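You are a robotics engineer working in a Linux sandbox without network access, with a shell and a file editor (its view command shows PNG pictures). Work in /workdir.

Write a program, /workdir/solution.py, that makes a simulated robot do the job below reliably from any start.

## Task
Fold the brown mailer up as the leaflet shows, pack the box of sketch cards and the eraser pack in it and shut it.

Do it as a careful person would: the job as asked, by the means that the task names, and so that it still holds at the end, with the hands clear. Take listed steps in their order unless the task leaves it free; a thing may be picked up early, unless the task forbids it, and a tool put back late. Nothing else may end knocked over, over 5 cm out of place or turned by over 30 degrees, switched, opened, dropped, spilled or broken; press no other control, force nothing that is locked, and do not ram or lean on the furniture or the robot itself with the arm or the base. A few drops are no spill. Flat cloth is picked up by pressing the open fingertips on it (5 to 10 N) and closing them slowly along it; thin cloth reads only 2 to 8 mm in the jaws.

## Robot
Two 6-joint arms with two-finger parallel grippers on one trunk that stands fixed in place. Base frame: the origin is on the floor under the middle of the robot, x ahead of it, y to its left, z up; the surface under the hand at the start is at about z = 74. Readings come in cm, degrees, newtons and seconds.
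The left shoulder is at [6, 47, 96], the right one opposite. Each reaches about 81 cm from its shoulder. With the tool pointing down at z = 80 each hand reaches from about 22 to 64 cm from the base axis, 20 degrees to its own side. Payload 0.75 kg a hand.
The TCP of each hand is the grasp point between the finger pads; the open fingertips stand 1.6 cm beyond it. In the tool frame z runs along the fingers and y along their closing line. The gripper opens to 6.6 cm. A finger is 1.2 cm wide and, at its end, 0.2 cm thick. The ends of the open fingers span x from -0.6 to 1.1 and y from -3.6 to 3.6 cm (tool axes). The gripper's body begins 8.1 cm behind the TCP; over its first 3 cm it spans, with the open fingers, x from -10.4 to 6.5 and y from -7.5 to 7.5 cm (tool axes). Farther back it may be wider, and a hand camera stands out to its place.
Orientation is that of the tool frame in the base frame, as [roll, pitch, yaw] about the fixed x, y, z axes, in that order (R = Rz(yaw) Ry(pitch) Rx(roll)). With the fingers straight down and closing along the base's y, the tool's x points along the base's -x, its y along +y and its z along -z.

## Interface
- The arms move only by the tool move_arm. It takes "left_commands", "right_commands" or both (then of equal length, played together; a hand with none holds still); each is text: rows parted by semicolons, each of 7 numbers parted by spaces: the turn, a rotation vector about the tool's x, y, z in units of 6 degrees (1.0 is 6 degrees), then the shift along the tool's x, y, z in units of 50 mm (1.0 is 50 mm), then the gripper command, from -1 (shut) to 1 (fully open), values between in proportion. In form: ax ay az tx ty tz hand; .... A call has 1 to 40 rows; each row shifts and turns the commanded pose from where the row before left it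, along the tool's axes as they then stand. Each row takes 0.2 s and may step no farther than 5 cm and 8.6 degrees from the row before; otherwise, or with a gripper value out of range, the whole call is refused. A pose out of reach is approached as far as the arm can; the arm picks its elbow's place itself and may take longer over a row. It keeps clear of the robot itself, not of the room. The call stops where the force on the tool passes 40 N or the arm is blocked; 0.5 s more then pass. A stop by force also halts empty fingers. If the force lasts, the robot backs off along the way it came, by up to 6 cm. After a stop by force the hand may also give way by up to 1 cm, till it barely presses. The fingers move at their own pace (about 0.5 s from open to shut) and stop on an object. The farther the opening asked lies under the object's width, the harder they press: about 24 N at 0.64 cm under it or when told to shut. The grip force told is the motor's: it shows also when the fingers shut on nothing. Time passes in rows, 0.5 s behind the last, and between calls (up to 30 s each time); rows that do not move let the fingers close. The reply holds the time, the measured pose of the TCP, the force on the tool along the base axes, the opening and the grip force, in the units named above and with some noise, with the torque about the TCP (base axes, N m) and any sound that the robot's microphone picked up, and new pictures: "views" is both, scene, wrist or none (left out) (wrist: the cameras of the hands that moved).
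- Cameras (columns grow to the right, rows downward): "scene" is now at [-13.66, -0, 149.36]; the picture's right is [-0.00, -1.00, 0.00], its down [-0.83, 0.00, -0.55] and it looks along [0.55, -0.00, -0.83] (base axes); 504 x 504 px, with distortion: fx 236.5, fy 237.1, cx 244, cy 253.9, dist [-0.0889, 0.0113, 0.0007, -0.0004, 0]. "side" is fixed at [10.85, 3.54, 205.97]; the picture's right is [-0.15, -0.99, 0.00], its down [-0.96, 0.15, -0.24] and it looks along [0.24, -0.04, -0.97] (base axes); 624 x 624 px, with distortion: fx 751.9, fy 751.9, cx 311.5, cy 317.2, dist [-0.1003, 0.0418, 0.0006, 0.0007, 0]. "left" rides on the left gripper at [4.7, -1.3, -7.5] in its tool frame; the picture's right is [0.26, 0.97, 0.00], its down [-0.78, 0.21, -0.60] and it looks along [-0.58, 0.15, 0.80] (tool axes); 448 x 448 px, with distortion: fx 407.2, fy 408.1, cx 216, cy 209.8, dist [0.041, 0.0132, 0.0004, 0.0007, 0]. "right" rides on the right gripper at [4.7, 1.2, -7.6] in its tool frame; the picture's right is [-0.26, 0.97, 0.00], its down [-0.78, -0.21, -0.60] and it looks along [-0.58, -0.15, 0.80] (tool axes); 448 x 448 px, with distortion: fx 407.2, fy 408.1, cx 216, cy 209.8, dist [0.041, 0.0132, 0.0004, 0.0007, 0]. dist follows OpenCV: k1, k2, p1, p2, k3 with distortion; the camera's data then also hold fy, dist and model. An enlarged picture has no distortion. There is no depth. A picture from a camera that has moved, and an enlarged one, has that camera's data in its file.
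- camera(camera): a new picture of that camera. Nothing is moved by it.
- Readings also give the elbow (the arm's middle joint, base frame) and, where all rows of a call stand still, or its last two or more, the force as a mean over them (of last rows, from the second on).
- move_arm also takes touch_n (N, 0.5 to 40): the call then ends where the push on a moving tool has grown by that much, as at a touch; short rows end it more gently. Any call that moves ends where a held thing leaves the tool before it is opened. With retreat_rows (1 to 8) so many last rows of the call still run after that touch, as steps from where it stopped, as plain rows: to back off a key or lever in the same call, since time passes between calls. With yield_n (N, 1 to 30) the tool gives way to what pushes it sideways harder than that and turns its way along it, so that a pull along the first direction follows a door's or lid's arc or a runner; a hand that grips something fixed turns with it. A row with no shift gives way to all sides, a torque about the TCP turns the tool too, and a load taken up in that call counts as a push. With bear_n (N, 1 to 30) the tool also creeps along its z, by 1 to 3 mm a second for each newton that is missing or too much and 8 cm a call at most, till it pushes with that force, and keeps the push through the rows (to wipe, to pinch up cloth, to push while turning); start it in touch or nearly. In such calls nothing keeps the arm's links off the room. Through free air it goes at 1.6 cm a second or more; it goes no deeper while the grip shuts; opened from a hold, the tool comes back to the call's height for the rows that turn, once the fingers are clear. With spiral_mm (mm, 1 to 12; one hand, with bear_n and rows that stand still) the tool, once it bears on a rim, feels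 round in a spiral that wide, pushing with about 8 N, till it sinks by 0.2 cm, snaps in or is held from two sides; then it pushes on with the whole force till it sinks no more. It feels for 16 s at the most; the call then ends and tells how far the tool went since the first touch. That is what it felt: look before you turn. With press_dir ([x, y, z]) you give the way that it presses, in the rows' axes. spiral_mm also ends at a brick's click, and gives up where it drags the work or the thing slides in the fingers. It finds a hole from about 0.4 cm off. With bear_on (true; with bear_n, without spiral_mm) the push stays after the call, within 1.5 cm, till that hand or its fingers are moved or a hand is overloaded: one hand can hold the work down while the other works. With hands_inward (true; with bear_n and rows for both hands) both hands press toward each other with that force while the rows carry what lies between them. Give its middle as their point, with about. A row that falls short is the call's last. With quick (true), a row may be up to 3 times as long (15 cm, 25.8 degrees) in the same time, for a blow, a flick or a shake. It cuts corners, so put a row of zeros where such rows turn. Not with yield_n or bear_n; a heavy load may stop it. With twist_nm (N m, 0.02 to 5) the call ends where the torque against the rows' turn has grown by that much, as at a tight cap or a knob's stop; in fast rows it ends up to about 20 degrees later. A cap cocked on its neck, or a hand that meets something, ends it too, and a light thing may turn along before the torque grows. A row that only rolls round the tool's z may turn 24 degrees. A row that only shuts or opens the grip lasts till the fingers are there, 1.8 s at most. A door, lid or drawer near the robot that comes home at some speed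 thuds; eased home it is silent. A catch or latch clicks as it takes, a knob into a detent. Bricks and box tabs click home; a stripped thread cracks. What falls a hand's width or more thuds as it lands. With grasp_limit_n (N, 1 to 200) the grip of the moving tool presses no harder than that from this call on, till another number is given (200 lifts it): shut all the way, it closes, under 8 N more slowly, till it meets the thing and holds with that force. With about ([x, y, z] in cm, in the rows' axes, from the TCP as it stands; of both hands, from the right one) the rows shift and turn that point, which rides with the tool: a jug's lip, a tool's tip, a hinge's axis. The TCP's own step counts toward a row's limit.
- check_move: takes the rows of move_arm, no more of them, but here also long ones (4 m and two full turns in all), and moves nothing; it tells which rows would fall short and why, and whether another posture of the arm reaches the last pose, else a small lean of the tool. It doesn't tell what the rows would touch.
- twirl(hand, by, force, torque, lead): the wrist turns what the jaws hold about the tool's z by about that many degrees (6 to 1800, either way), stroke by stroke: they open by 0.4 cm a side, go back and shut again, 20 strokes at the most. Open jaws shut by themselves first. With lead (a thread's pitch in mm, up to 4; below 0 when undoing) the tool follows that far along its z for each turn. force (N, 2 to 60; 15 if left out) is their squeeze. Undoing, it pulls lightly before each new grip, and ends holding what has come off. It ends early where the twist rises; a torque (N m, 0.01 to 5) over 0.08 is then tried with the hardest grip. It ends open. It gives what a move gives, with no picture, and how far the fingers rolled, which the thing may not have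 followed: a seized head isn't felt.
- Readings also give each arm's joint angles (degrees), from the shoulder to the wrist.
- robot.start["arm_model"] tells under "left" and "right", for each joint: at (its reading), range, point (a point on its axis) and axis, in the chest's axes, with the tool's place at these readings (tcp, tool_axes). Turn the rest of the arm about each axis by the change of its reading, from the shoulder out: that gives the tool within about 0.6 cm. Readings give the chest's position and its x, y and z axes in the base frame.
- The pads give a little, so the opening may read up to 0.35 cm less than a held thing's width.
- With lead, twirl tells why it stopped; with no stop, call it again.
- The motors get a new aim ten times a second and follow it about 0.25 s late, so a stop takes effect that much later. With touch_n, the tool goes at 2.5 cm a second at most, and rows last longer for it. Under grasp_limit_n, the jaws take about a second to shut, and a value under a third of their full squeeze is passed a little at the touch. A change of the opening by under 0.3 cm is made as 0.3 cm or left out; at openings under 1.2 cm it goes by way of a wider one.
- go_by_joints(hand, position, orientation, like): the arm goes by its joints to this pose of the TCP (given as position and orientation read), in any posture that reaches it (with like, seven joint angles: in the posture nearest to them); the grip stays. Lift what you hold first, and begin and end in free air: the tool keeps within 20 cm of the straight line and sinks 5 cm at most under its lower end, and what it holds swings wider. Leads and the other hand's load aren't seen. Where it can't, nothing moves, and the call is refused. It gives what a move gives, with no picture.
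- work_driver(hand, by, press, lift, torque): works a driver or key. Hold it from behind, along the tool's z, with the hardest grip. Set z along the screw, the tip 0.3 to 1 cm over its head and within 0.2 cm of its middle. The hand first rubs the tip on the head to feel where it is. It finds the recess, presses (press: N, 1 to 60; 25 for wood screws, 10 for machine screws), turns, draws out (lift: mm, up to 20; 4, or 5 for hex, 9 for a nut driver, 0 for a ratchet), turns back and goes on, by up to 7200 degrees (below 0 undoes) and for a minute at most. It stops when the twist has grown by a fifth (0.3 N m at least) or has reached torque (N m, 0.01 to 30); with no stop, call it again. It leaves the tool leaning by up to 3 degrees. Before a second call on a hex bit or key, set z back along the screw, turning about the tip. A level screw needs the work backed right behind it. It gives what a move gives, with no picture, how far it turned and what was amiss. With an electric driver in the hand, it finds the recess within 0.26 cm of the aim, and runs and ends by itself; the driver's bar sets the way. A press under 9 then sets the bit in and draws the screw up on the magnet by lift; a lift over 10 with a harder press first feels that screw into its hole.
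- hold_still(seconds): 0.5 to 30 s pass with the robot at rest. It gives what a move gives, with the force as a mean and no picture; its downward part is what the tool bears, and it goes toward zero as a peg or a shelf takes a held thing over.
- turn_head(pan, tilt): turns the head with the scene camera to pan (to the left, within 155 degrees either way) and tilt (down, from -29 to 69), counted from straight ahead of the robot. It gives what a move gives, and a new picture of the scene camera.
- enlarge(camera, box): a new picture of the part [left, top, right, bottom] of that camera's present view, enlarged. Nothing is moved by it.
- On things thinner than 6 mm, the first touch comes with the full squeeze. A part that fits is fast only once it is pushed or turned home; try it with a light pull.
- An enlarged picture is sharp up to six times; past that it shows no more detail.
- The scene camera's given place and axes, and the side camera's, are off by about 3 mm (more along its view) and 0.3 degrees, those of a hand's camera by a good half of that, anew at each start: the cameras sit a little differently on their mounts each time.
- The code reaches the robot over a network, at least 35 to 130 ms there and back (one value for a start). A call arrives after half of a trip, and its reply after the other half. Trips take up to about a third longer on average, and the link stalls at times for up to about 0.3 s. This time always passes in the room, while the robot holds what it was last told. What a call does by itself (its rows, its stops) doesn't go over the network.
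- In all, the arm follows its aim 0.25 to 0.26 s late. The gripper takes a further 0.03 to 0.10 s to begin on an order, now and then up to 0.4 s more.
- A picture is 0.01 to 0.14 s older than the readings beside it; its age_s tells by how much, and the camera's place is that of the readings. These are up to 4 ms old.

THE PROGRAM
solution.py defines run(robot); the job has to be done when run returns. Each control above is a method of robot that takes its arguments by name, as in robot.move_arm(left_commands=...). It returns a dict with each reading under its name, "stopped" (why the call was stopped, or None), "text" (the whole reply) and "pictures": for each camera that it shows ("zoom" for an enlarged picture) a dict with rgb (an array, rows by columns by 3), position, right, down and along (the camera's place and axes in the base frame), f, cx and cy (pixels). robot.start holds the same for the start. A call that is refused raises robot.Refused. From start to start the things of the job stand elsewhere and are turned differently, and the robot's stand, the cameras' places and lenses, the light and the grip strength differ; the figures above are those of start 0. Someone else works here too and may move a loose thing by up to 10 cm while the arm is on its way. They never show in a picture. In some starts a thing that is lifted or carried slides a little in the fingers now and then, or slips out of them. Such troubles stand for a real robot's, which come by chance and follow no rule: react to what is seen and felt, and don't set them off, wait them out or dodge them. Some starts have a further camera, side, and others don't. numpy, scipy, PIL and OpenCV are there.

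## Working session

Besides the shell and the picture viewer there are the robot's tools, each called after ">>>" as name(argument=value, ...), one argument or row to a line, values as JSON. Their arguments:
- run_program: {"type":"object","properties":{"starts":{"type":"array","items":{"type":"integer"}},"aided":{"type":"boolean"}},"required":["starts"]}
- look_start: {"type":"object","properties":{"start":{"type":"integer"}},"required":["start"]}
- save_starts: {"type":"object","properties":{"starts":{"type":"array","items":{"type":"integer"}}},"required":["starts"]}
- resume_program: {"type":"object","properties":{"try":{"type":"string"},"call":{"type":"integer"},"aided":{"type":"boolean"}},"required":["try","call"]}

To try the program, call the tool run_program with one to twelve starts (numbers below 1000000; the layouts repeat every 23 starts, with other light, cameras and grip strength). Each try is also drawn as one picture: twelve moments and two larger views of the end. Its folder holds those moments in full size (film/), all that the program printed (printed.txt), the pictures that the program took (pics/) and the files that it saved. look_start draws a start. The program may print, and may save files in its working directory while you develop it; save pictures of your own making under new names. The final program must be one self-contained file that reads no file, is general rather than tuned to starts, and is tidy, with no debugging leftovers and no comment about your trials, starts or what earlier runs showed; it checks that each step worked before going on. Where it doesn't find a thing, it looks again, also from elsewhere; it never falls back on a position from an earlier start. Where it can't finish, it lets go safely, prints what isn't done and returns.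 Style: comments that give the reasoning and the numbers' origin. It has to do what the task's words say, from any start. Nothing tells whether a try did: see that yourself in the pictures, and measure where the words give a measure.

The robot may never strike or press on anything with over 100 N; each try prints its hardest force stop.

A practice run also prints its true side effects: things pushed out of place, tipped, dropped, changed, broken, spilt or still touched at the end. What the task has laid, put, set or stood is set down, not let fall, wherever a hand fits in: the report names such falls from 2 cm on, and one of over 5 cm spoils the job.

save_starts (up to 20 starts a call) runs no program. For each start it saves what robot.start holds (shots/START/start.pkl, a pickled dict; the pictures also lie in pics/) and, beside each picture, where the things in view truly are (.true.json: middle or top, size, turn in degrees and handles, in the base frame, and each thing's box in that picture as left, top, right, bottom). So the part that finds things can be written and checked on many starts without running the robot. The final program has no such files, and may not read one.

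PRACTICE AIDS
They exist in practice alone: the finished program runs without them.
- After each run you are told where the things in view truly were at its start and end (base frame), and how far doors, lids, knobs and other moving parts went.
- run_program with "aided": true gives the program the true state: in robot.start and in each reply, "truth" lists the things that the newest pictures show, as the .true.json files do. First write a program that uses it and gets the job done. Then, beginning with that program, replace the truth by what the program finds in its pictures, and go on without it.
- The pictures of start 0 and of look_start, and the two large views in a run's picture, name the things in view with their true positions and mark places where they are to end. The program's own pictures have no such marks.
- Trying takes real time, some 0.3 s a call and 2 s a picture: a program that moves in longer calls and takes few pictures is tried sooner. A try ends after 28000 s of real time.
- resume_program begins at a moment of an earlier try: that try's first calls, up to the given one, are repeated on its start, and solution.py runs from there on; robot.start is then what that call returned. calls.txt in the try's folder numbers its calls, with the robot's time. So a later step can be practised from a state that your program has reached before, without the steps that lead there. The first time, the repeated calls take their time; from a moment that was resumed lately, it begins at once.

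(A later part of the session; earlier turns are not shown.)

```bash
cd /workdir; cat src/g_fold.py
```

```text
# ---------------------------------------------------------------------------
# Folding the tray. A crease springs back to about 0.6 of the angle at which it
# was held for 12 s, so whatever is to stay upright is first bent far beyond.
# Poses are worked out for the left side and mirrored for the right.
# ---------------------------------------------------------------------------

SET_TIME = 14           # seconds for which a crease is held
END = {"front": -1, "back": 1}      # the sign of u at each of these walls


def blend(x, table):
    """Interpolate the rows of a table by its first column."""
    table = np.array(table, float)
    return [np.interp(x, table[:, 0], column) for column in table[:, 1:].T]


def steps(a, b, size=10):
    return list(np.linspace(a, b, int(np.ceil(abs(b - a) / size)) + 1))


def edgewise(end, swivel):
    """A hand that pinches a flat panel from its left edge; the wrist swivels toward the given end."""
    return turn(Z, -end * swivel) @ np.array([[end, 0, 0], [0, 0, -1], [0, end, 0]])


class Fold(Sight):
    def locked(self, side):
        return side in self.latched and self.angles["outer", side] > 80

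    def drag(self, goal):
        """Slide the mailer to the pose goal, with a hand pressed on each side of it."""
        def spot(s):
            if self.locked(s):
                return pose([-2.5, s * 9.0, RIM_TOP], aim(s, 24, -5, 90))
            if self.angles["outer", s] > 12:
                return pose([-1.7, s * 4.5, CARD], aim(s, 22, -8, 90))
            return pose([4 if self.angles["back"] < 10 else 0, s * 13, CARD], aim(s, 18, 0, 0))     # under its middle

        track = [between(self.M, goal, f) for f in (0, 0.25, 0.5, 0.75, 1)]
        # Over the flat blank the hands need not turn with it.
        ways = {s: [pose((M @ spot(s))[:3, 3], (M if self.angles["front"] > 30 else np.eye(4))[:3, :3] @ spot(s)[:3, :3])
                    for M in track] for s in SIDES}
        above = {s: self.along(s, 0, 3 * self.locked(s), 8) for s in SIDES}
        self.come({s: [shifted(ways[s][0], above[s]), shifted(ways[s][0], above[s] / 8)] for s in SIDES}, 0)
        self.arms.move({s: ways[s][:1] * 2 for s in SIDES}, push={s: [0 * Z, -7 * Z] for s in SIDES}, speed=0.5)
        ends = {s: ways[s][-1][:3, 3] - self.arms[s].lag for s in SIDES}
        self.arms.move({s: ways[s][1:] for s in SIDES}, speed=0.8)
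        for _ in range(2):          # friction holds the soft arms back
            miss = {s: np.clip(ends[s] - self.arms[s].now[:3, 3], -1.5, 1.5) * [1, 1, 0] for s in SIDES}
            if max(map(norm, miss.values())) > 0.3:
                self.arms.move({s: shifted(self.arms[s].goal, miss[s]) for s in SIDES}, speed=0.3)
        slack = {s: shifted(self.arms[s].goal, -self.arms[s].lag * [1, 1, 0]) for s in SIDES}
        self.leave({s: [T, T, shifted(T, above[s] / 8), shifted(T, above[s])] for s, T in slack.items()},
                   push={s: [-7 * Z, 0 * Z] for s in SIDES})
        self.M = goal

    def pry_ear(self, side, name):
        """Raise a flat ear by the friction of a fingertip on its cut edge; it stays some millimetres up."""
        opening, force, top, outward = 4.2, 3.5, 36, self.along(side, 0, 1, 0)

        def at(angle, beyond=0.0):
            tip = apply(about([0, EAR_V, CARD / 2], turn(X, angle)), [END[name] * 8.0, 14.42 + beyond, 0.0])
            return finger(self.place(side, *tip, aim(side, 10 - 0.7 * angle, 0, 0)), opening, outward)

        self.hold(-side, self.place(-side, END[name] * 8.3, 6, CARD, aim(-side, 25, 0, -90)), 3.0)
        self.come({side: [shifted(at(0, 0.6), 8 * Z), shifted(at(0, 0.6), Z)]}, opening)
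        self.arms.move({side: [at(0, 0.6), at(0, 0.6), at(0), at(0)]}, speed=0.3,
                       push={side: [0 * Z, -2 * Z, -2 * Z, -force * outward]})
        angles = steps(0, top, 4)
        self.arms.move({side: [at(a) for a in angles]}, speed=0.25,
                       push={side: [self.along(side, 0, -force * cos(a), -force * sin(a)) for a in angles]})
        self.arms.move({side: [at(top), at(top, 1.0)]}, push={side: 0 * Z}, speed=0.5)
        self.leave({side: [shifted(at(top, 1.5), 6 * Z)]})
        self.unhold(-side)

    def raise_wall(self, side, name):
        """Get a finger under the ear that is pried up, pinch it, and swing the front or back wall up by it."""
        end, ear, first, peak = END[name], (name + " ear", LEFT), max(0, self.angles[name]), 135
        grasp = [3.7, 1.6]              # the fingertips' distance from the wall's crease and from the ear's

        def bend(wall):
            """The ear's angle that keeps the hand above the table."""
            return np.interp(wall, (30, 60, 90, 150), (29, 17, 2, -28))

        @noted(self, lambda wall: {name: wall, (ear[0], side): bend(wall)})
        def at(wall):
            F = panel_frames({name: wall, ear: bend(wall)})[ear]
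            tip = [end * (HALF_U + grasp[0]), EAR_V + grasp[1], CARD / 2]
            return self.M @ mirrored(side, F @ pose(tip, edgewise(end, 36)))

        @noted(self, lambda wall, angle, *more: {name: max(wall, first), (ear[0], side): angle})
        def scoop(wall, angle, u, depth, opening, under=0.0):
            tip = folded(ear, {name: max(wall, first), ear: angle}, end * u, EAR_V + depth, -CARD / 2 - under)
            tip = apply(self.M, np.maximum(tip, [-99, 0, 0.3]) * [1, side, 1])
            return finger(pose(tip, at(taken)[:3, :3]), opening, -Z)

        def load(wall):
            return 2.5 * self.along(side, -end * sin(wall), 0, cos(wall))

        taken = max(30, first)
        v, R = (0, aim(-side, 0, -30, 0)) if name == "back" else (1, aim(-side, 0, -17, 180))
        self.hold(-side, self.place(-side, -1, v + side * self.lane / 4, CARD, R), OPEN)       # near the end of its reach
        start = scoop(0, 0, 8.4, 6.3, 3.5, 0.5)
        self.come({side: [shifted(start, 8 * Z), shifted(start, 0.8 * Z)]}, 3.5)
        self.arms.move({side: [start, scoop(0, 0, 8.4, 4.6, 3.5, 0.5), scoop(0, 20, 8.5, 4.3, 3.5, 0.3),
                               scoop(0, 36, 8.7, 4.0, 3.5, 0.1), scoop(0, 38, 9.6, 1.6, 3.5, 0.1),
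                               scoop(4, 36, 9.6, 1.6, 2.2), scoop(16, 33, 9.6, 1.6, 1.5),
                               scoop(30, 30, 9.6, 1.6, 1.3), at(taken)]},
                       grip={side: [3.5] * 5 + [2.2, 1.5, 1.3, 0]},
                       push={side: [0 * Z] * 5 + [load(0), load(taken)]}, speed=0.4, rest=2)
        self.expect_card(side)
        for a, b in ((taken, max(taken, 55)), (max(taken, 55), 90)):
            self.arms.move({side: [at(w) for w in steps(a, b)]}, push={side: [load(w) for w in steps(a, b)]}, speed=0.6)
            # The ear slips in the fingers while it lines up with them.
            u, v, w = apply(inv(self.M), self.arms[side].now[:3, 3]) * [end, side, 1] - [HALF_U, EAR_V, CARD / 2]
            grasp[:] = u * cos(b) + w * sin(b), v / cos(bend(b))
        self.expect_card(side)
        self.arms.move({side: at(90)}, push={side: -3 * Z})
        self.unhold(-side)
        self.arms.move({side: [at(w) for w in steps(90, peak)]}, speed=0.6)
        self.robot.hold_still(seconds=5)
        self.arms.move({side: [at(w) for w in steps(peak, 75)]}, speed=0.6)
        self.arms.move({side: [at(75)] * 2}, push={side: 0 * Z}, grip={side: [0, 3.5]}, rest=1)
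        self.leave({side: [at(75) @ pose(-8 * Z)]})
        self.angles[name], self.angles[ear[0], side] = 72, 0

    def set_wall(self, name, goal):
        """Bend a raised wall far over by both its ears, so that it stays upright; slide the mailer to goal with it."""
        end, ear, first, peak = END[name], (name + " ear", LEFT), self.angles[name], 161
        bent, least = {s: self.angles[ear[0], s] for s in SIDES}, np.interp(first, (60, 90), (15, -10))

        def bend(side, wall):
            """The ears turn back as the wall goes down, which keeps the wrists above the table."""
            return np.interp(wall, (min(first, 95), 120, 160), (np.clip(bent[side], least, 15), -26, -44))

        @noted(self, lambda side, wall: {name: wall, **{(ear[0], s): bend(s, wall) for s in SIDES}})
        def at(side, wall):
            F = panel_frames({name: wall, ear: bend(side, wall)})[ear]
            return self.M @ mirrored(side, F @ pose([end * (HALF_U + 3.7), EAR_V + 1.3, CARD / 2], edgewise(end, 33)))

        def swing(a, b):
            self.arms.move({s: [at(s, w) for w in steps(a, b)] for s in SIDES}, speed=0.6,
                           push={s: [-np.interp(w, (85, 110, 150), (0, 3, 6)) * Z for w in steps(a, b)] for s in SIDES})

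        self.come({s: [shifted(at(s, first) @ pose(-7 * Z), 5 * Z), at(s, first) @ pose(-6 * Z)] for s in SIDES}, 3.8)
        self.arms.move({s: at(s, first) for s in SIDES}, speed=1.2)
        self.pinch(*SIDES)
        start, ways = self.M, []
        for f in (0.25, 0.5, 0.75, 1):
            self.M = between(start, goal, f)
            ways.append({s: at(s, first) for s in SIDES})
        self.arms.move({s: [way[s] for way in ways] for s in SIDES}, speed=0.7)
        swing(first, peak)
        self.robot.hold_still(seconds=SET_TIME)
        swing(peak, 92)
        self.arms.move({}, grip={s: 3.5 for s in SIDES}, push={s: 0 * Z for s in SIDES}, rest=2)
        self.leave({s: [at(s, 92) @ pose(-7 * Z)] for s in SIDES})
        self.angles.update({name: 91, **{(ear[0], s): -15 for s in SIDES}})

    def hold_floor(self, side):
        self.hold(side, self.place(side, -1.7, 3.2, CARD, aim(side, 22, -8, 90)))

    def fold_ear(self, side, name):
        """Sweep an ear round with one finger and pinch it flat against its wall; it springs back to a right angle."""
        end, ear, wall = END[name], (name + " ear", LEFT), self.angles[name]

        def gap(bend):
            return np.interp(bend, (90, 120, 150), (4.4, 3.6, 2.3))

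        @noted(self, lambda bend: {(ear[0], side): max(bend, 0)})
        def at(bend):
            height, radius, lean = blend(bend, ((60, 1.5, 4.0, 45), (140, 2.9, 2.8, 59 if name == "back" else 45)))
            tip = folded(ear, {name: wall, ear: bend}, end * (HALF_U + height), EAR_V + radius, -CARD)
            R = turn(Y, end * (90 - wall)) @ aim(LEFT, lean, 0, -90)
            return self.M @ mirrored(side, finger(pose(tip, R), gap(bend), -end * X))

        def sweep(a, b):
            bends = steps(a, b, 15)
            self.arms.move({side: [at(b) for b in bends]}, grip={side: [gap(b) for b in bends]}, speed=0.8)

        first = min(self.angles[ear[0], side], 60) - 25
        wide = shifted(at(first), self.along(side, 1.3 * end, 0, 0))        # well behind the ear's far end
        self.come({side: [shifted(wide @ pose(-6 * Z), 5 * Z), wide @ pose(-5 * Z)]}, gap(0))
        self.arms.move({side: wide}, speed=1)
        self.expect_at(side, within=1.2)
        sweep(first, 90)
        self.expect_at(side, within=1.8)
        sweep(90, 150)
        self.expect_at(side, within=1.5)
        self.arms.move({}, grip={side: 0}, rest=3)
        sweep(150, 75)
        self.leave({side: [at(75) @ pose(-9 * Z)]})
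        self.angles[ear[0], side] = 92

    def lift_side(self, side):
        """Bend a side wall up, so that it stays well clear of the table.

        The other hand tilts the blank by its front wall, to let a finger in under the edge.
        """
        other, opening, top = -side, 3.5, 85

        @noted(self, lambda angle, *more: {("outer", side): angle})
        def at(angle, beyond=0.0):
            radius, lean = blend(angle, ((0, 9.9, 42), (40, 8.8, 40), (85, 8.5, 25)))
            tip = [-3.2, HALF_V + (radius + beyond) * cos(angle), max(0.4, radius * sin(angle))]
            return finger(self.place(side, *tip, aim(side, lean, 0, 0)), opening, -Z)

        wall = self.place(other, -HALF_U - 2.7 * cos(self.angles["front"]), 2.5, 2.8, aim(other, 10, 0, 90))
        tilted = shifted(about(wall[:3, 3], turn(self.along(side, side, 0, 0), 3)) @ wall, 1.5 * Z)
        self.come({other: [shifted(wall, 8 * Z), shifted(wall, 3.5 * Z)],
                   side: [shifted(at(0, 2.6), 8 * Z), shifted(at(0, 2.6), 2 * Z)]}, opening)
        self.arms.move({other: wall, side: at(0, 2.6)}, speed=1)
        self.pinch(other)
        self.arms.move({other: tilted}, speed=0.4)
        self.arms.move({side: at(0)}, speed=0.5)
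        self.arms.move({side: [at(10), at(20)], other: wall}, push={other: [0 * Z, -6 * Z]}, speed=0.5)
        self.arms.move({side: [at(a) for a in steps(20, top)]}, speed=0.8)
        self.arms.move({side: [at(a) for a in steps(top, 30)] + [at(30) @ pose(-5 * Z)]}, speed=1.5)
        self.arms.move({}, grip={other: opening}, push={other: 0 * Z}, rest=1)
        self.leave({s: [shifted(self.arms[s].goal, 8 * Z)] for s in SIDES})
        self.angles["outer", side] = 37

    def roll_side(self, side):
        """Stand a side wall up, roll its inner half over the ears and pinch it till its tabs click in.

        The upper finger leads the inner wall round; from half way the lower one holds the outer wall upright.
        """
        def creases(wall, roll, side=LEFT):
            rim = np.interp(roll, (0, 20, 113, 180), (0, 11, 99, 95))       # the rim's crease gives first
            return {("outer", side): wall, ("rim", side): rim, ("inner", side): roll - rim}

        def touch(wall, roll):
            return folded(("inner", LEFT), creases(wall, roll), -2.4, 15.3 + 4.1, -CARD)

        @noted(self, lambda wall, roll, *more: creases(wall, roll, side))
        def at(wall, roll, lean, twist, opening):
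            T = pose(touch(wall, roll), aim(LEFT, lean, 0, twist - 180))
            return self.M @ mirrored(side, finger(T, opening, Z - Y))

        def rocked(lean):
            return self.place(side, -2.4, 8.97, 1.3, aim(side, lean, 0, 180))

        first = min(self.angles["outer", side], 60) - 12
        way = [(a, *blend(a, ((first, 0, 50, 85, 1.3), (first + 20, 15, 48, 75, 1.3), (90, 20, 36, 40, 6.0))))
               for a in steps(first, 90)]
        for roll in steps(35, 165, 13):
            _, v, w = touch(90, roll)
            lean = np.clip(np.degrees(np.arctan2(w - 3.2, 9.5 - v)), 0, 30)
            twist = np.interp(lean, (15, 30), (0, 24))
            way.append((90, roll, lean, twist, 6.0 if roll < 75 else min(6.2, (9.5 - v) / cos(lean) / cos(twist))))
        start = at(*way[0])
        self.latched.discard(side)
        self.hold_floor(-side)
        self.come({side: [shifted(start, self.along(side, 0, 5, 8)), shifted(start, self.along(side, 0, 4, 0))]}, 1.3)
        for part in (way[:-11], way[-11:-6], way[-6:-3], way[-3:]):
            # The lower finger has to rub down the outer wall, against about 7 N.
            self.arms.move({side: [at(*p) for p in part]}, grip={side: [p[-1] for p in part]}, speed=0.6,
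                           push={side: [-np.interp(p[1], (90, 135), (0, 7)) * Z for p in part]})
            self.expect_at(side, within=3)
        self.arms.move({side: rocked(-3)}, grip={side: 2.0}, push={side: 0 * Z}, speed=0.4)
        # The tabs drag on the floor on their way to the slots: rocking the pinch with a light lift gets them on.
        for _ in range(3):
            self.arms.move({}, grip={side: 0}, rest=1)
            self.arms.move({side: rocked(5)}, push={side: 2 * Z}, speed=0.25, rest=2)
            if self.arms[side].width < 1.2:         # two walls with an ear between them
                self.latched.add(side)
                break
            self.arms.move({side: rocked(-3)}, grip={side: self.arms[side].width + 0.3}, push={side: 0 * Z}, speed=0.4)
        self.arms.move({side: rocked(-6)}, push={side: -6 * Z}, speed=0.25, rest=2)
        self.arms.move({side: rocked(0)}, grip={side: 1.6}, push={side: 0 * Z}, rest=2)
        self.arms.move({}, grip={side: 3}, rest=1)
        self.leave({side: [rocked(0) @ pose(-10 * Z)]})
        self.unhold(-side)
        self.angles.update({("outer", side): 89.5, ("rim", side): 84, ("inner", side): 95})
```

```bash
cd /workdir; cat src/h_pack.py src/i_lid.py
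```

```text
# ---------------------------------------------------------------------------
# Moving the two things that are to be packed
# ---------------------------------------------------------------------------

# The outermost corners of a hand, from its fingertips: the fingers' rail, the two cameras and the wrist.
BODY = np.array([(x, y * way, z) for way in SIDES for x, y, z in (
    (1.9, 7.5, -8.9), (-1.9, 7.5, -8.9), (-10.5, 2.2, -11.2), (-11.7, 2.2, -13.7), (6.4, 2.4, -9.8),
    (0, 3.8, -16), (3.8 * way, 0, -22), (0, 3.8, -22))])
FINGERS = np.array([(x, y * way, z) for way in SIDES for x, y, z in ((0, 3.5, 0), (2, 5.7, -5.3), (-2.3, 5.7, -5.3))])
REACH = 58.5                            # from a shoulder to its wrist, which lies 21.55 behind the fingertips
PLATE_X, PLATE_TOP = 18.3, 82.2         # the front edge of the plate that the arms stand on
PACKING_LEAN = -14                      # keeps the hand's camera off the open lid
CARRY = 1.2                             # things travel so low that a slip does no harm


def item_grip(yaw, lean):
    """The hand's pose in the frame of a thing on the table; it takes it 0.8 cm above the table."""
    return pose([0, 0, 0.8], turn(Z, yaw) @ aim(LEFT, 0, lean, 180))


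def viewpoint(T):
    """From here the hand's camera has in view what the fingers are to touch at T."""
    return T @ pose([1.5, 0, -5])


class Pack(Fold):
    def leeway(self, side, poses):
        """How well a hand can follow the poses: the least of its margins, each about in cm."""
        hand = self.arms[side]
        q = hand.posture(poses[0])
        least = np.inf
        for T in poses:
            q = hand.inverse(T, q)
            P, wrist = apply(T, BODY), apply(T, [0, 0, -21.55])
            forearm = wrist + 10 * unit(hand.points[1] + 30 * Z - wrist) - 3 * Z
            u, v, w = apply(inv(self.M), P).T
            height = 22 if self.angles["back"] > 10 else 0
            least = min(least, np.minimum(q - hand.limits[:, 0], hand.limits[:, 1] - q).min() / 4, q[4] / 4 - 1,
                        REACH + 1.5 - norm(wrist - hand.points[1]),
                        P[:, 2].min() - TABLE - 1,
                        np.maximum(P[:, 0] - PLATE_X, P[:, 2] - PLATE_TOP).min() + 0.8,
                        np.hypot(P[:, 0] - 6, np.abs(P[:, 1]) - 47).min() - 8,       # the arms' own feet
                        self.room(np.vstack([P, apply(T, FINGERS), forearm])) + 0.5,
                        np.maximum.reduce([np.abs(u - 5.9) - 2, np.abs(v) - 13, w - height]).min())     # the open lid
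        return least

    def carry_way(self, A, B, yaw):
        """A thing's poses from A to B, turning by yaw; it first goes sideways where the easel is in the way."""
        corner = np.array([self.easel_x - 9, self.easel_y - 10])
        a, b = A[:2, 3], B[:2, 3]
        round_easel = a[0] > corner[0] > b[0] and np.interp(self.easel_x, (b[0], a[0]), (b[1], a[1])) > corner[1] + 3
        via = np.array([corner[0], min(a[1], corner[1] + 3)]) if round_easel else (a + b) / 2
        return [flat_pose(*blend(f, [(0, *a), (0.4, *via), (0.8, *b)]), TABLE + CARRY,
                          yaw_of(A) + yaw * max(0, (f - 0.3) / 0.7))        # the turn comes late, away from where it lay
                for f in np.linspace(0, 1, 11)]

    def plan(self, item, B, grips, slews=(0,)):
        """The best grip and way to take a thing to B, either end ahead or slewed; None if there is none."""
        A, best = item.pose, (np.inf, None)
        for yaw, lean in grips:
            G = item_grip(yaw, lean)
            if self.leeway(item.side, [shifted(viewpoint(A @ G), 5 * Z), viewpoint(A @ G), A @ G]) < 1.5:
                continue
            for slew in slews:
                least = (yaw_of(B) + slew - yaw_of(A) + 90) % 180 - 90
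                for turned in (least, least - 180, least + 180):
                    way = self.carry_way(A, B, turned)
                    cost = abs(turned) / 60 + abs(lean) / 10 + abs(slew) / 4 + 0.5 * (yaw % 180 > 0)
                    if len(slews) == 1 and (way[-1] @ G)[:3, 0] @ B[:3, 0] < 0:
                        continue            # for packing, the hand has to arrive the one way round
                    if norm(A[:2, 3] - B[:2, 3]) < 3 and abs(turned) < 15:
                        continue            # this would change nothing
                    if cost < best[0]:
                        margin = min(self.leeway(item.side, [W @ G for W in way]),
                                     self.room(np.vstack([apply(W, CORNERS * item.size) for W in way[1:]])) + 1)
                        cost += 3 * max(0, 3.5 - margin)
                        if margin > 1.5 and cost < best[0]:
                            best = cost, (G, way)
        return best[1]

    def pick(self, item, G):
        side, hand = item.side, self.arms[item.side]
        self.come({side: [shifted(viewpoint(item.pose @ G), 5 * Z), viewpoint(item.pose @ G)]}, OPEN)
        T = self.close_look(item) @ G
        self.arms.move({side: [shifted(T, 3.5 * Z), shifted(T, 1.8 * Z)]}, speed=0.8, rest=1)
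        T = shifted(T, hand.lag * [1, 1, 0])
        self.arms.move({side: [shifted(T, 1.5 * Z), T]}, speed=0.5, rest=1)
        if hand.lag[2] < -0.5:
            raise Trouble("a finger came down on %s" % item.name)
        self.arms.move({}, grip={side: 0}, grasp_limit_n=12)        # light cartons: half the full squeeze
        self.held_width = item.size[1] if abs(G[1, 1]) > 0.5 else item.size[0]
        self.expect_held(item)
        self.arms.carrying = side

    def expect_held(self, item):
        if abs(self.arms[item.side].width - self.held_width) > 0.45:
            self.arms.carrying = None
            raise Trouble("%s is not in the fingers" % item.name)

    def put(self, item, T, spare=OPEN):
        """Set a held thing down with the hand at T, and go."""
        side = item.side
        self.arms.move({side: [T, T]}, push={side: [0 * Z, -2 * Z]}, speed=0.5, rest=1)
        self.arms.carrying = None
        self.arms.move({}, grip={side: min(OPEN, self.arms[side].width + spare)}, push={side: 0 * Z},
                       grasp_limit_n=200, rest=2)
        self.leave({side: [T @ pose(-2.5 * Z), T @ pose(-11 * Z)]})

    def slide(self, item, by):
        """Drag a thing with the shut fingertips on its top, where they cannot take it; one on its edge falls flat by it."""
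        side, top = item.side, apply(item.pose, item.shape(item.on_edge)[2] * Z)
        away = np.degrees(np.arctan2(*(top - self.arms[side].points[1])[1::-1]))

        def way(bearing, lean, spin):
            T = pose(top, turn(Z, away + bearing) @ aim(side, 0, -lean, spin))
            return [shifted(viewpoint(T), 4 * Z), viewpoint(T), T, shifted(T, by)]

        options = [(bearing, lean, spin) for lean in (0, 15, 28, 40) for bearing in (0, -25, 25) for spin in (0, 90, 180, -90)]
        margins = [min(3.0, self.leeway(side, way(*option))) for option in options]
        if max(margins) < 1:
            raise Trouble("%s is out of reach" % item.name)
        *above, first, last = way(*options[int(np.argmax(margins))])
        self.come({side: above}, 0)
        self.close_look(item)
        self.arms.move({side: [shifted(first, 0.5 * Z), first, first]}, push={side: [0 * Z, 0 * Z, -5 * Z]}, speed=0.6)
        self.arms.move({side: last}, speed=0.6)
        self.unhold(side)

    def waiting_place(self, item):
        """Where a thing is out of the way of the blank and the hands, and handy for packing."""
        x, y, yaw = item.waits
        outline = np.vstack(outlines_of(frames_of(self.M, self.angles)))
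        beside = item.side * outline[np.abs(outline[:, 0] - x) < 8, 1]
        return flat_pose(max(x, self.table_x + 4), item.side * max(item.side * (y + self.lane), beside.max(initial=0) + 5.5),
                         TABLE, yaw)

    def set_aside(self, item):
        if item.on_edge:
            return self.slide(item, 3 * item.pose[:3, 1] * np.sign(item.pose[:3, 1] @ (self.M - item.pose)[:3, 3]))
        grips = [(yaw, lean) for yaw in range(0, 360, 90 if item.size[0] < 6 else 180) for lean in (0, -15, 15, -30, 30)]
        plan = self.plan(item, self.waiting_place(item), grips, (0, 45, -45, 90))
        if plan is None:
            return self.slide(item, 7 * unit([40, item.side * 16, 0] - item.pose[:3, 3] * [1, 1, 0]))
        G, way = plan
        self.pick(item, G)
        self.arms.move({item.side: [W @ G for W in way]}, speed=2)
        self.expect_held(item)
        self.put(item, shifted(way[-1] @ G, -CARRY * Z))

    def pack(self, item):
        """Carry a thing low to the side of the tray, over its wall, and down to its floor."""
        side, inside = item.side, self.M @ pose([*item.goes, CARD])
        if self.in_tray(item.pose):
            return self.slide(item, (inside - item.pose)[:3, 3])
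        plan = None if item.on_edge else self.plan(item, self.M @ pose([-2, side * 17, 0]),
                                                   [(0, PACKING_LEAN), (180, PACKING_LEAN)])
        if plan is None:
            return self.set_aside(item)
        G, way = plan
        beside, inside = way[-1] @ G, inside @ item_grip(0, PACKING_LEAN)
        over = [shifted(beside, (6.7 - CARRY) * Z), shifted(inside, 6.5 * Z), shifted(inside, 5.8 * Z)]
        self.pick(item, G)
        self.arms.move({side: [W @ G for W in way]}, speed=2)
        self.expect_held(item)
        self.expect_unmoved()
        self.arms.move({side: over + [shifted(inside, 1.5 * Z)]}, speed=1.3)
        self.expect_held(item)
        if self.arms[side].lag[2] < -1.3:           # it has come down on a wall
            self.arms.move({side: over[::-1] + [beside]}, speed=1.5)
            raise Trouble("%s did not go in" % item.name)
        self.put(item, inside, spare=0.7)           # the open fingers have little room between the walls


# ---------------------------------------------------------------------------
# Shutting the lid. Wings and tuck flap are bent no more than needed, since it
# is their spring against the walls that keeps the lid down.
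# ---------------------------------------------------------------------------

def leaning(back):
    """A left hand whose fingers close along u; it leans out, away from the hand that holds the box."""
    return turn(Y, back) @ aim(LEFT, np.interp(back, (-25, 0), (14, 24)), 0, -90)


class Lid(Pack):
    def hold_rim(self, side, u, v):
        """Hold the box down on a side wall; the fingers come in from outside, past the wing."""
        T = self.place(side, u, v, RIM_TOP, aim(side, 20, -3, 90))
        self.come({side: [shifted(T, self.along(side, 0, 4, 6)), shifted(T, self.along(side, 0, 1, 1))]}, 0)
        self.arms.move({side: [shifted(T, 0.6 * Z), T, T]}, push={side: [0 * Z, 0 * Z, -15 * Z]}, speed=0.5)
        self.expect_at(side)

    def bend_flap(self, side):
        """Pinch the tuck flap by its end and turn it in."""
        first, peak = self.angles["tuck"], 118

        @noted(self, lambda bend: {"tuck": bend})
        def at(bend):
            F = panel_frames({**self.angles, "tuck": bend})["tuck"]
            return self.M @ mirrored(side, F @ pose([TUCK_U + 2.5, 6.0, CARD / 2], edgewise(1, 35)))

        self.hold_rim(-side, -2, 8.95)
        self.come({side: [at(first) @ pose(-7 * Z), at(first) @ pose(-4 * Z)]}, 3.5)
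        self.arms.move({side: at(first)}, speed=1.2)
        self.pinch(side)
        self.arms.move({side: [at(b) for b in steps(first, peak) + steps(peak, 58)]}, speed=0.8)
        self.arms.move({}, grip={side: 3}, rest=1)
        self.leave({side: [at(58) @ pose(-7 * Z)]})
        self.unhold(-side)
        self.angles["tuck"] = 57

    def wings_in(self, goal):
        """Pinch both wings, turn them in and lower the lid by them, till the side walls keep them in."""
        wing, lid, low = ("wing", LEFT), self.angles["lid"], 58
        bent = {s: self.angles["wing", s] for s in SIDES}

        @noted(self, lambda side, bend, lid: {("wing", side): bend, "lid": lid})
        def at(side, bend, lid):
            tip = folded(wing, {**self.angles, "lid": lid, wing: bend}, 18.7, WING_V + 3.0)
            F = panel_frames({**self.angles, "lid": lid, wing: min(bend, 85)})[wing]      # the hands must not meet
            return self.M @ mirrored(side, pose(tip, F[:3, :3] @ edgewise(-1, -53 - 0.25 * lid)))

        self.come({s: [at(s, bent[s], lid) @ pose(-7 * Z), at(s, bent[s], lid) @ pose(-4 * Z)] for s in SIDES}, 3.5)
        self.arms.move({s: at(s, bent[s], lid) for s in SIDES}, speed=1.2)
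        self.pinch(*SIDES)
        self.M = goal           # the wrists need room between the box and the robot
        self.arms.move({s: at(s, bent[s], 0) for s in SIDES}, speed=0.6)
        self.arms.move({s: [at(s, bent[s] + (92 - bent[s]) * f, 0) for f in steps(0, 1, 0.1)] for s in SIDES}, speed=0.6)
        self.expect_card(*SIDES)
        lids = steps(0, low)
        loads = [-np.interp(a, (0, 20, 50), (0, 2, 4)) * self.along(LEFT, cos(a + 22), 0, sin(a + 22)) for a in lids]
        self.arms.move({s: [at(s, 92, a) for a in lids] for s in SIDES}, push={s: loads for s in SIDES}, speed=0.6)
        self.robot.hold_still(seconds=SET_TIME)
        self.arms.move({}, push={s: 0 * Z for s in SIDES})
        self.arms.move({}, grip={s: 1.6 for s in SIDES}, rest=1)
        out = {s: at(s, 92, low) @ pose(-3.5 * Z) for s in SIDES}
        self.leave({s: [out[s], shifted(out[s], self.along(s, 0, 6, 2))] for s in SIDES})
        self.angles.update({"lid": 30, "tuck": 48, **{("wing", s): 79 for s in SIDES}})

    def spots(self, lid, bend, radius):
        """Where the two fingers touch the outer faces of lid and flap."""
        angles = {**self.angles, "lid": lid, "tuck": bend}
        return folded("lid", angles, TUCK_U - 3, 2, -CARD / 2), folded("tuck", angles, TUCK_U + radius, 2, -CARD / 2)

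    def on_lid(self, side, lid):
        T = pose(self.spots(lid, 90, 3)[0], leaning(np.interp(lid, (73, 80, 90), (-22, -15, -12))))
        return self.M @ mirrored(side, finger(T, 5.5, X))

    def tuck_in(self, side):
        """Take the corner between lid and flap in the fingers, steer the flap behind the front wall and press down.

        The flap's tip passes the wall's top at a lid angle of 67 degrees, and has to be bent by 101 then.
        """
        lid, bend = self.angles["lid"], self.angles["tuck"]
        level = max(52, lid)            # here the flap still swings clear of the wall

        def gap(*state):
            return min(6.2, norm(np.subtract(*self.spots(*state))))

        @noted(self, lambda lid, bend, radius: {"lid": lid, "tuck": bend})
        def at(*state):
            A, B = self.spots(*state)
            lean = min(np.interp(state[0], (30, 52), (-6, 4)), np.degrees(np.arctan2(B[2] - A[2], A[0] - B[0])))
            return self.M @ mirrored(side, finger(pose(B, leaning(lean)), gap(*state), -X))

        def go(states, inward, down):
            self.arms.move({side: [at(*p) for p in states]}, grip={side: [gap(*p) for p in states]},
                           push={side: self.along(side, inward, 0, -down)}, speed=0.5)
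            self.expect_at(side, within=2)

        start = at(lid, bend, 1.2)
        self.come({side: [shifted(start, 3.5 * Z), shifted(start, 1.2 * Z)]}, gap(lid, bend, 1.2))
        self.arms.move({side: [start, start]}, push={side: [0 * Z, -3 * Z]}, speed=0.5)
        go([(a, bend + 25, 1.2) for a in steps(lid, level, 7)], 0, 3)
        self.angles.update({"lid": level, **{("wing", s): 88 for s in SIDES}})
        self.hold_rim(-side, -0.5, 9.15)
        go([(level, bend + 22, 2.4), (level, bend + 22, 3.4)], 0, 2)
        go([(level, b, 3.4) for b in steps(bend + 22, 115, 8)], 1.8, 2)
        go([(a, 114, 3.4) for a in steps(level, 64, 5)], 1, 3.5)
        go([(a, 112, 3.4) for a in steps(64, 74, 4)], 0, 5.5)
        self.arms.move({side: self.on_lid(side, 73)}, grip={side: 5.5}, speed=0.5)
        self.press_lid(side, 73)
        self.unhold(-side)
        self.unhold(side)

    def press_lid(self, side, first):
        lids = steps(first, 90, 6)
        self.arms.move({side: [self.on_lid(side, a) for a in lids]}, speed=0.4, rest=2,
                       push={side: [-np.interp(a, (80, 90), (5, 9)) * Z for a in lids]})
        self.angles.update({"lid": 90, "tuck": 90})
        self.expect_at(side, within=1.3)
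        self.robot.hold_still(seconds=SET_TIME)

    def press_again(self, side):
        """The flap is in, but the lid stands proud."""
        start = self.on_lid(side, self.angles["lid"])
        self.come({side: [shifted(start, 5 * Z), shifted(start, 1.2 * Z)]}, 5.5)
        self.press_lid(side, self.angles["lid"])
        self.unhold(side)
```

```bash
cd /workdir; cat src/j_job.py src/z_run.py; cat dev/mk.sh; cat dev/brief.sh; ls dev
```

```text
# ---------------------------------------------------------------------------
# The job, in the leaflet's order
# ---------------------------------------------------------------------------

WORK_X = 39.5           # here the hands clear both the robot's plate and the easel
SHUTTING_PLACE = flat_pose(47.5, -1.5, TABLE, 0)        # leaves the wrists room between the box and the robot


class Job(Lid):
    def until(self, done, step, creases=(), tries=7):
        """Repeat a step till a new look shows it done; creases are those that it may have moved."""
        for _ in range(tries):
            if done():
                return
            try:
                step()
            except Trouble as trouble:
                print("Looking again, as %s." % trouble)
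                self.withdraw()
            self.look(creases)
        if not done():
            raise Trouble("a step did not work in %d tries" % tries)

    def station(self, x):
        return flat_pose(x, self.lane, TABLE, 0)

    def bring(self, goal):
        """Get the mailer square to the robot, at a place where both hands have room."""
        def there():
            return norm(self.M[:3, 3] - goal[:3, 3]) < 1.6 and abs(yaw_of(self.M)) < 4.5

        self.until(there, lambda: self.drag(goal), tries=4)

    def clear_away(self, item):
        def waits():
            self.find(item)
            A, B = item.pose, self.waiting_place(item)
            return norm(A[:2, 3] - B[:2, 3]) < 3 and not item.on_edge

        self.until(waits, lambda: self.set_aside(item))

    def stand_wall(self, name, x, then):
        def step():
            self.bring(self.station(x if self.angles[name] < 50 or abs(self.M[0, 3] - then) > 2 else then))
            if self.angles[name] >= 55:
                return self.set_wall(name, self.station(then))
            if self.angles[name] < 6:
                self.pry_ear(RIGHT, name)
            self.raise_wall(RIGHT, name)

        self.until(lambda: self.angles[name] > 85, step, [name] + [(name + " ear", s) for s in SIDES])

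    def fold_ears(self, side):
        def open_ears():
            return [name for name in END if self.angles[name + " ear", side] < 78]

        def step():
            self.bring(self.station(WORK_X))
            self.hold_floor(-side)
            for name in open_ears():
                self.fold_ear(side, name)
            self.unhold(-side)

        self.until(lambda: not open_ears(), step, [(name + " ear", side) for name in END])

    def lock_side(self, side):
        def step():
            self.bring(self.station(WORK_X))
            (self.lift_side if self.angles["outer", side] < 27 else self.roll_side)(side)

        self.until(lambda: self.locked(side) and self.angles["rim", side] + self.angles["inner", side] > 165,
                   step, [("outer", side), ("inner", side)])

    def pack_item(self, item):
        def packed():
            self.find(item)
            u, v, _ = apply(inv(self.M) @ item.pose, CORNERS * item.size).T
            return not item.on_edge and np.abs(v).max() < 8.0 and -5.3 < u.min() and u.max() < 6.2      # clear of wings and flap

        def step():
            self.bring(self.station(WORK_X))
            self.pack(item)

        self.until(packed, step)

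    def shut(self):
        def wings_held():
            return self.angles["lid"] > 18 and min(self.angles["wing", s] for s in SIDES) > 65

        def flap_inside():
            u, _, w = folded("tuck", self.angles, 27.3, 0)      # its tip
            return u > -HALF_U - 0.6 and w < 4.8

        def step():
            if flap_inside():
                self.press_again(RIGHT)
            elif wings_held():
                self.bring(SHUTTING_PLACE)
                self.tuck_in(RIGHT)
            elif self.angles["tuck"] < 35:
                self.bring(self.station(WORK_X))
                self.bend_flap(RIGHT)
            else:
                if norm(self.M[:3, 3] - SHUTTING_PLACE[:3, 3]) > 2:
                    self.bring(self.station(WORK_X))
                self.wings_in(SHUTTING_PLACE)

        self.until(lambda: self.angles["lid"] > 87 and flap_inside(), step,
                   ["lid", "tuck"] + [("wing", s) for s in SIDES], tries=9)

    def prepare(self):
        self.calibrate()
        self.survey()
        # The work stays on the robot's middle line, or right of it where the easel stands near.
        self.lane = float(np.clip(self.easel_y - 34, -5.5, 0))
        self.first_x = float(np.clip(self.M[0, 3] + 1, 32.5, 34))       # the flat lid must stop short of the leaflet

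    def stages(self):
        items = make_items()
        return ([("finding the mailer", self.prepare)]
                + [("setting %s aside" % item.name, partial(self.clear_away, item)) for item in items]
                + [("standing the back wall up", lambda: self.stand_wall("back", self.first_x, 35.5)),
                   ("standing the front wall up", lambda: self.stand_wall("front", WORK_X, WORK_X))]
                + [("folding the %s ears in" % NAME[s], partial(self.fold_ears, s)) for s in SIDES]
                + [("rolling the %s wall in" % NAME[s], partial(self.lock_side, s)) for s in SIDES]
                + [("packing %s" % item.name, partial(self.pack_item, item)) for item in items]
                + [("shutting the lid", self.shut)])


def run(robot):
    job = Job(robot)
    stages = job.stages()
    for k, (_, stage) in enumerate(stages):
        try:
            stage()
        except Exception as trouble:        # whatever it is, the hands have to let go and get clear
                job.withdraw()
            print("Stopped, as %s. Not done: %s." % (trouble, "; ".join(what for what, _ in stages[k:])))
            return
    print("The mailer is folded, packed and shut.")
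#!/bin/bash
# build a development solution.py from src/*, the harness and the experiment on stdin
cd /workdir; cat src/[a-y]_*.py dev/harness.py - > solution.py; python3 -m py_compile solution.py; rm -rf __pycache__
#!/bin/bash
# brief.sh NNN : troubles, and looks that are far off the truth or fit badly
cd /workdir; python3 - "$1" <<'PY'
import sys,glob,re
for d in sorted(glob.glob('runs/%s_*'%sys.argv[1])):
    L=open(d+'/log.txt').read().split('\n'); out=[]; st=''; looks=0
    for k,l in enumerate(L):
        if l.startswith('===='): st=l.split()[-1]; looks=0
        if l.startswith('M '): print('==',d[5:],l)
        if l.startswith(('!!','UNMOVED')): print('  s'+st,l[:150],'<',L[k-1].strip()[:110] if 'done' not in l else '')
        if l.startswith('LOOK'):
            looks+=1
            m=re.search(r'err \((\S+) (\S+) (\S+)\)',l); mis=eval(re.search(r'misfit (\[.*?\])',l).group(1))
            far=[x for x in re.findall(r'(\w+)=(-?\d+)/(-?\d+)',l) if abs(int(x[1])-int(x[2]))>12 and not(st=='11' and x[0][:2] in('Wg','In','FE','BE') and looks>2)]
            if m and (max(abs(float(m.group(1))),abs(float(m.group(2))))>.45 or abs(float(m.group(3)))>1.5) or len(mis)!=1 or mis[0]>10 or far or looks>{'3':4,'4':3,'5':1,'6':1,'7':2,'8':2,'9':1,'10':1,'11':3}.get(st,2): print('  s'+st,l[:170])
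PY
an1.py
an2.py
an3.py
an4.py
an5.py
brief.sh
cal.pkl
data.py
dry.py
dry_all.py
exp_lid.py
exp_pack.py
exp_shut.py
fake.py
flatfit.py
harness.py
layouts.py
lib0.py
lib1.py
log.sh
mk.sh
model.py
mont.py
plan.py
rect.py
show.py
sub.py
vt.py
```

```bash
cd /workdir; cat dev/harness.py; cat dev/sub.py; ls runs | tail -30; ls runs/059_start10 runs/059_start10/pics | head -80
```

```text
# ---- development harness
import pickle, glob, os, copy, traceback
np.set_printoptions(precision=2, suppress=True, linewidth=200)
TN={'front wall':'front','back wall':'back','lid':'lid'}
for _s in SIDES:
    for _a,_b in (('outer wall','outer'),('wall top','rim'),('inner wall','inner'),('front ear','front ear'),('back ear','back ear'),('lid wing','wing')): TN[NAME[_s]+' '+_a]=(_b,_s)
def short(n): return n if isinstance(n,str) else ''.join(w[0] for w in n[0].split()).upper()+{'outer':'u','rim':'m','inner':'n','wing':'g'}.get(n[0],'')+'LR'[n[1]<0].lower()
class Tap:
    def __init__(s,robot,n=0):
        s._r=robot; s.start=robot.start; s.Refused=robot.Refused; s.n=n; s.truth={}; s.fresh={}; s.t=0; s.note(robot.start)
    def note(s,r):
        s.t=r.get('t',s.t)
        for t in r.get('truth') or []:
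            n=t['name'].replace('brown mailer ',''); n=TN.get(n,'tuck' if 'tuck' in n else n); s.truth[n]=t; s.fresh[n]=s.n
        if r.get('stopped') or 'heard' in r.get('text',''): LOG('   keys',[k for k in r if not k.startswith(('left_','right_'))])
        if 'text' in r:
            for l in r['text'].split('\n'):
                if l and not l.startswith(('left_','right_','left joints','right joints','t:','chest','head','picture')) and 'it has an f' not in l and 'stops so far' not in l and 'truth' not in l: LOG('   >>',l[:200])
    def __getattr__(s,name):
        def f(**k):
            s.n+=1; r=getattr(s._r,name)(**k); s.note(r); return r
        return f
_LOGF=[None]; _print=print
def LOG(*a):
    if _LOGF[0] is None: _LOGF[0]=open('log.txt','w')
    _print(*a,file=_LOGF[0],flush=True)
def true_M(job):
    t=job.robot.truth['brown mailer']; return flat_pose(t['centre'][0],t['centre'][1],74.,t['yaw']+90)
def true_angles(job): return {k:v['now'] for k,v in job.robot.truth.items() if 'now' in v}
def T(job,label='',cam='scene',half=20):
    if cam=='scene': job.zoom(apply(job.M,[2,0,3]),half)
    elif cam=='side':
        c=View(job.side_pic); Q=apply(inv(c.given),apply(job.M,[2,0,3])); x,y=c.pixels(Q); d=half/Q[2]*c.f[0]
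        job.robot.enlarge(camera='side',box=[int(x-d),int(y-d),int(x+d),int(y+d)])
    elif cam: job.robot.camera(camera=cam)
    R=job.robot; t=R.truth.get('brown mailer')
    if t: LOG('T#%d'%R.n,label,t['centre'],t['yaw']+90,'tilt',t['tilt'],' '.join('%s=%.0f%s'%(short(k),v['now'],'' if R.fresh[k]==R.n else '?') for k,v in sorted(R.truth.items(),key=lambda kv:str(kv[0])) if 'now' in v and abs(v['now'])>.5))
def S(job,*sides):
    for s in sides:
        h=job.arms[s]; Mi=inv(job.M)
        LOG('  #%d'%job.robot.n,NAME[s][0],'at',(Mi@h.now)[:3,3],'lag',Mi[:3,:3]@h.lag,'F',Mi[:3,:3]@h.force,'o',h.width,'w%d'%h.q_read[4])
def save(job,name):
    r=job.robot; job.__dict__.pop('_mis',0); job.robot=job.arms.robot=None
    pickle.dump((to_plain(job.__dict__),r.n,r.truth),open('state_%s.pkl'%name,'wb')); job.robot=job.arms.robot=r
    LOG('saved',name,'call',r.n,'t',r.t)
def to_plain(o):
    if isinstance(o,dict): return {k:to_plain(v) for k,v in o.items()}
    if isinstance(o,(list,tuple)): return type(o)(to_plain(v) for v in o)
    if type(o).__name__ in globals() and hasattr(o,'__dict__'): return {'__cls__':type(o).__name__,'d':to_plain(o.__dict__)}
    return o
def from_plain(o):
    if isinstance(o,dict):
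        if '__cls__' in o:
            x=object.__new__(globals()[o['__cls__']]); x.__dict__=from_plain(o['d']); return x
        return {k:from_plain(v) for k,v in o.items()}
    if isinstance(o,(list,tuple)): return type(o)(from_plain(v) for v in o)
    return o
def load(robot,cls,run,name):
    d,n,truth=pickle.load(open(glob.glob('/workdir/runs/%s*/state_%s.pkl'%(run,name))[0],'rb'))
    job=object.__new__(cls); job.__dict__=from_plain(d); job.robot=job.arms.robot=Tap(robot,n)
    for k,v in truth.items(): job.robot.truth.setdefault(k,v); job.robot.fresh.setdefault(k,0)
    return job
def fresh(robot,cls):
    job=cls(Tap(robot)); return job
T_=T
def noted(job,angles): return lambda f:f
def Q(job,s,label=''):
    h=job.arms[s]; LOG('  q',label,h.q_read.astype(int),'err',h.q_goal-h.q_read,'way',h.way.round(0).astype(int),'lag',h.lag,'F',h.force)
def truth_pose(job):
    R=job.robot; A=[];B=[]; F=panel_frames(true_angles(job))
    for k,t in R.truth.items():
        if 'pivot' in t and R.fresh[k]==R.n and k in PANELS and (PANELS[k].parent=='floor' or k[0] in('rim','inner') and abs(R.truth.get(('outer',k[1]),{}).get('now',99))<5):
            A.append(apply(F[PANELS[k].parent],PANELS[k].hinge)[:2]); B.append(t['pivot'][:2])
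    t=R.truth['brown mailer']; A=np.array(A+[[0,0]]); B=np.array(B+[t['centre'][:2]])
    f=lambda x:np.r_[(A@turn(Z,x[2])[:2,:2].T+x[:2]-B).ravel()/.04,(x[2]-t['yaw']-90)/.3]
    return least_squares(f,[*t['centre'][:2],t['yaw']+90],loss='soft_l1').x
def sync(job,label='',off=(-.67,0,-.45)):
    T(job,label); x=truth_pose(job)+off; job.M=flat_pose(x[0],x[1],74,x[2]); job.angles=true_angles(job)
def true_item(job,name,off=(-.67,0)):
    t=job.robot.truth[name]; return flat_pose(t['centre'][0]+off[0],t['centre'][1]+off[1],74,t['yaw'])

# ---- automatic log of the moves
import sys
JOB=[None]; WATCH=set()
_move=Arms.move
def logged_move(self,paths,grip=None,push=None,**k):
    fr=sys._getframe(1); names=[]
    while fr and len(names)<2:
        if fr.f_code.co_name not in('<lambda>','step','until','logged_move'): names.append((fr.f_code.co_name,fr.f_lineno))
        fr=fr.f_back
    job=JOB[0]
    try: return _move(self,paths,grip,push,**k)
    finally:
        if job is not None and not getattr(job,'dry',0):
            Mi=inv(job.M) if job.M is not None else np.eye(4); o=''
            for s in SIDES:
                if s in paths or s in (grip or {}) or s in (push or {}):
                    h=self[s]; f=lambda v,d:' '.join('%.*f'%(d,x) for x in v)
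                    o+=' | %s %s lag %s F %s o%.2f'%(NAME[s][0],f((Mi@h.now)[:3,3],1),f(Mi[:3,:3]@h.lag,1),f(Mi[:3,:3]@h.force,0),h.width)
            LOG('  #%d %s:%d<%s%s'%(job.robot.n,*names[0],names[1][0],o))
            if names[0][0] in WATCH or names[1][0] in WATCH and names[0][0] not in('leave','come'): T(job,'')
Arms.move=logged_move
DATA=[]
def pack_view(v): return dict(png=cv2.imencode('.png',v.rgb)[1],f=v.f,centre=v.centre,dist=v.dist,given=v.given,pose=v.pose)
def keep(job,kind,**more):
    """a record for working on the vision offline"""
    R=job.robot; DATA.append(dict(kind=kind,n=R.n,views=[pack_view(v) for v in VIEWS],hands=[(h.now,h.opening) for h in job.arms.hands.values()],
        truth=copy.deepcopy(R.truth),fresh=dict(R.fresh),D=getattr(job,'D',None),palettes={k:dict(vars(p)) for k,p in job.palettes.items()},**more))
    pickle.dump(DATA[-1],open('data2.pkl','ab')); DATA.clear(); VIEWS.clear()
VIEWS=[]
TRUE_NAME={RIGHT:'box of sketch cards',LEFT:'eraser pack'}
def aided_M(job):
    x=truth_pose(job); return job.D@flat_pose(x[0],x[1],74,x[2])
def aided_item(job,item):
    t=job.robot.truth[TRUE_NAME[item.side]]; return job.D@flat_pose(t['centre'][0],t['centre'][1],t['foot_top_z'][0],t['yaw'])
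def P3(T): return '(%.2f %.2f %.1f)'%(T[0,3],T[1,3],yaw_of(T))
class Logged:
    """uses no truth; logs it where there is some"""
    def zoom(self,*a):
        v=super().zoom(*a); VIEWS.append(v); return v
    def hand_view(self,*a):
        v=super().hand_view(*a); VIEWS.append(v); return v
    def prepare(self):
        super().prepare(); self.D=None
        if self.robot.truth: x=truth_pose(self); self.D=self.M@inv(flat_pose(x[0],x[1],74,x[2])); LOG('D',P3(self.D))
        LOG('M',P3(self.M),'easel %.1f %.1f leaflet %.1f table %.1f'%(self.easel_x,self.easel_y,self.leaflet_x,self.table_x))
        for s in SIDES: LOG('offsets',self.arms[s].offsets,'mount',self.arms[s].mount[:3,3])
        for k,p in self.palettes.items(): LOG('palette',k,np.array(list(vars(p).values()))*[100,100,1,100,100])
        keep(self,'prepare',M=self.M)
    def misfit(self,*a):
        m=super().misfit(*a); self._mis=getattr(self,'_mis',[])+[round(float(m),1)]; return m
    def look(self,creases=()):
        prior=dict(M0=self.M,angles0=dict(self.angles),creases=list(creases)); self._mis=[]; VIEWS.clear()
        try: super().look(creases)
        finally:
            R=self.robot; ta=true_angles(self); o=''
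            if self.D is not None: o='err '+P3(inv(aided_M(self))@self.M)+' tilt %s'%R.truth['brown mailer']['tilt']
            LOG('LOOK #%d t%.0f'%(R.n,R.t),P3(self.M),o,'misfit',self._mis,' '.join('%s=%.0f'%(short(k),a)+('/%.0f'%ta[k] if R.fresh.get(k)==R.n and abs(ta[k]-a)>3 else '') for k,a in self.angles.items() if k in creases or abs(a-prior['angles0'][k])>3 or R.fresh.get(k)==R.n and abs(ta[k]-a)>7))
            keep(self,'look',M=self.M,angles=dict(self.angles),**prior)
    def expect_unmoved(self):
        VIEWS.clear()
        try: super().expect_unmoved()
        finally:
            if VIEWS:
                if self.D is not None and norm((aided_M(self)-self.M)[:3,3])>.5: LOG('UNMOVED? true',P3(aided_M(self)),'taken',P3(self.M))
                keep(self,'unmoved',M=self.M,angles=dict(self.angles))
    def find(self,item):
        VIEWS.clear()
        try: super().find(item); LOG('FIND',item.name,P3(item.pose),'in M',P3(inv(self.M)@item.pose),'edge'*item.on_edge,'true %s tilt %s'%(P3(aided_item(self,item)),self.robot.truth[TRUE_NAME[item.side]]['tilt']) if self.D is not None else '')
        finally: keep(self,'find',side=item.side,A=item.pose,M=self.M,angles=dict(self.angles))
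    def close_look(self,item):
        VIEWS.clear(); A=None
        try: A=super().close_look(item); LOG('CLOSE',P3(inv(item.pose)@A)); return A
        finally: keep(self,'close',side=item.side,A0=item.pose,A=A,on_edge=item.on_edge)
def play_stages(job,first=0,last=99):
    JOB[0]=job
    for k,(_,stage) in list(enumerate(job.stages()))[first:last+1]:
        LOG('==== stage',k)
        try: stage()
        except Trouble as e: print('NOT DONE:',e); return
        save(job,'s%d'%k)
    print('all done, t=%.0f'%job.robot.t)

def print(*a,**k):
    _print(*a,**k)
    if 'fake' not in sys.modules: LOG('!!',*a)
def sub(f,a,b,n=1):
    p='/workdir/src/'+f; s=open(p).read(); assert s.count(a)==n,(f,a,s.count(a)); open(p,'w').write(s.replace(a,b))
045_start2
046_start2
047_start2
048_start2
049_start2
050_start2
051_start2
052_start0
053_start0
054_start1
054_start3
054_start4
054_start5
055_start5
056_start5
057_start0
057_start1
057_start2
057_start4
057_start5
057_start7
058_start10
058_start11
058_start3
058_start4
058_start6
058_start8
058_start9
059_start10
060_start11
runs/059_start10:
calls.txt
data2.pkl
film
film.png
log.txt
pics
printed.txt
solution.py

runs/059_start10/pics:
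120_zoom.json
120_zoom.png
123_zoom.json
123_zoom.png
128_zoom.json
128_zoom.png
131_zoom.json
131_zoom.png
141_zoom.json
141_zoom.png
145_zoom.json
145_zoom.png
146_right.json
146_right.png
148_right.json
148_right.png
150_right.json
150_right.png
152_right.json
152_right.png
154_right.json
154_right.png
156_right.json
156_right.png
158_right.json
158_right.png
160_right.json
160_right.png
162_right.json
162_right.png
163_right.json
163_right.png
```

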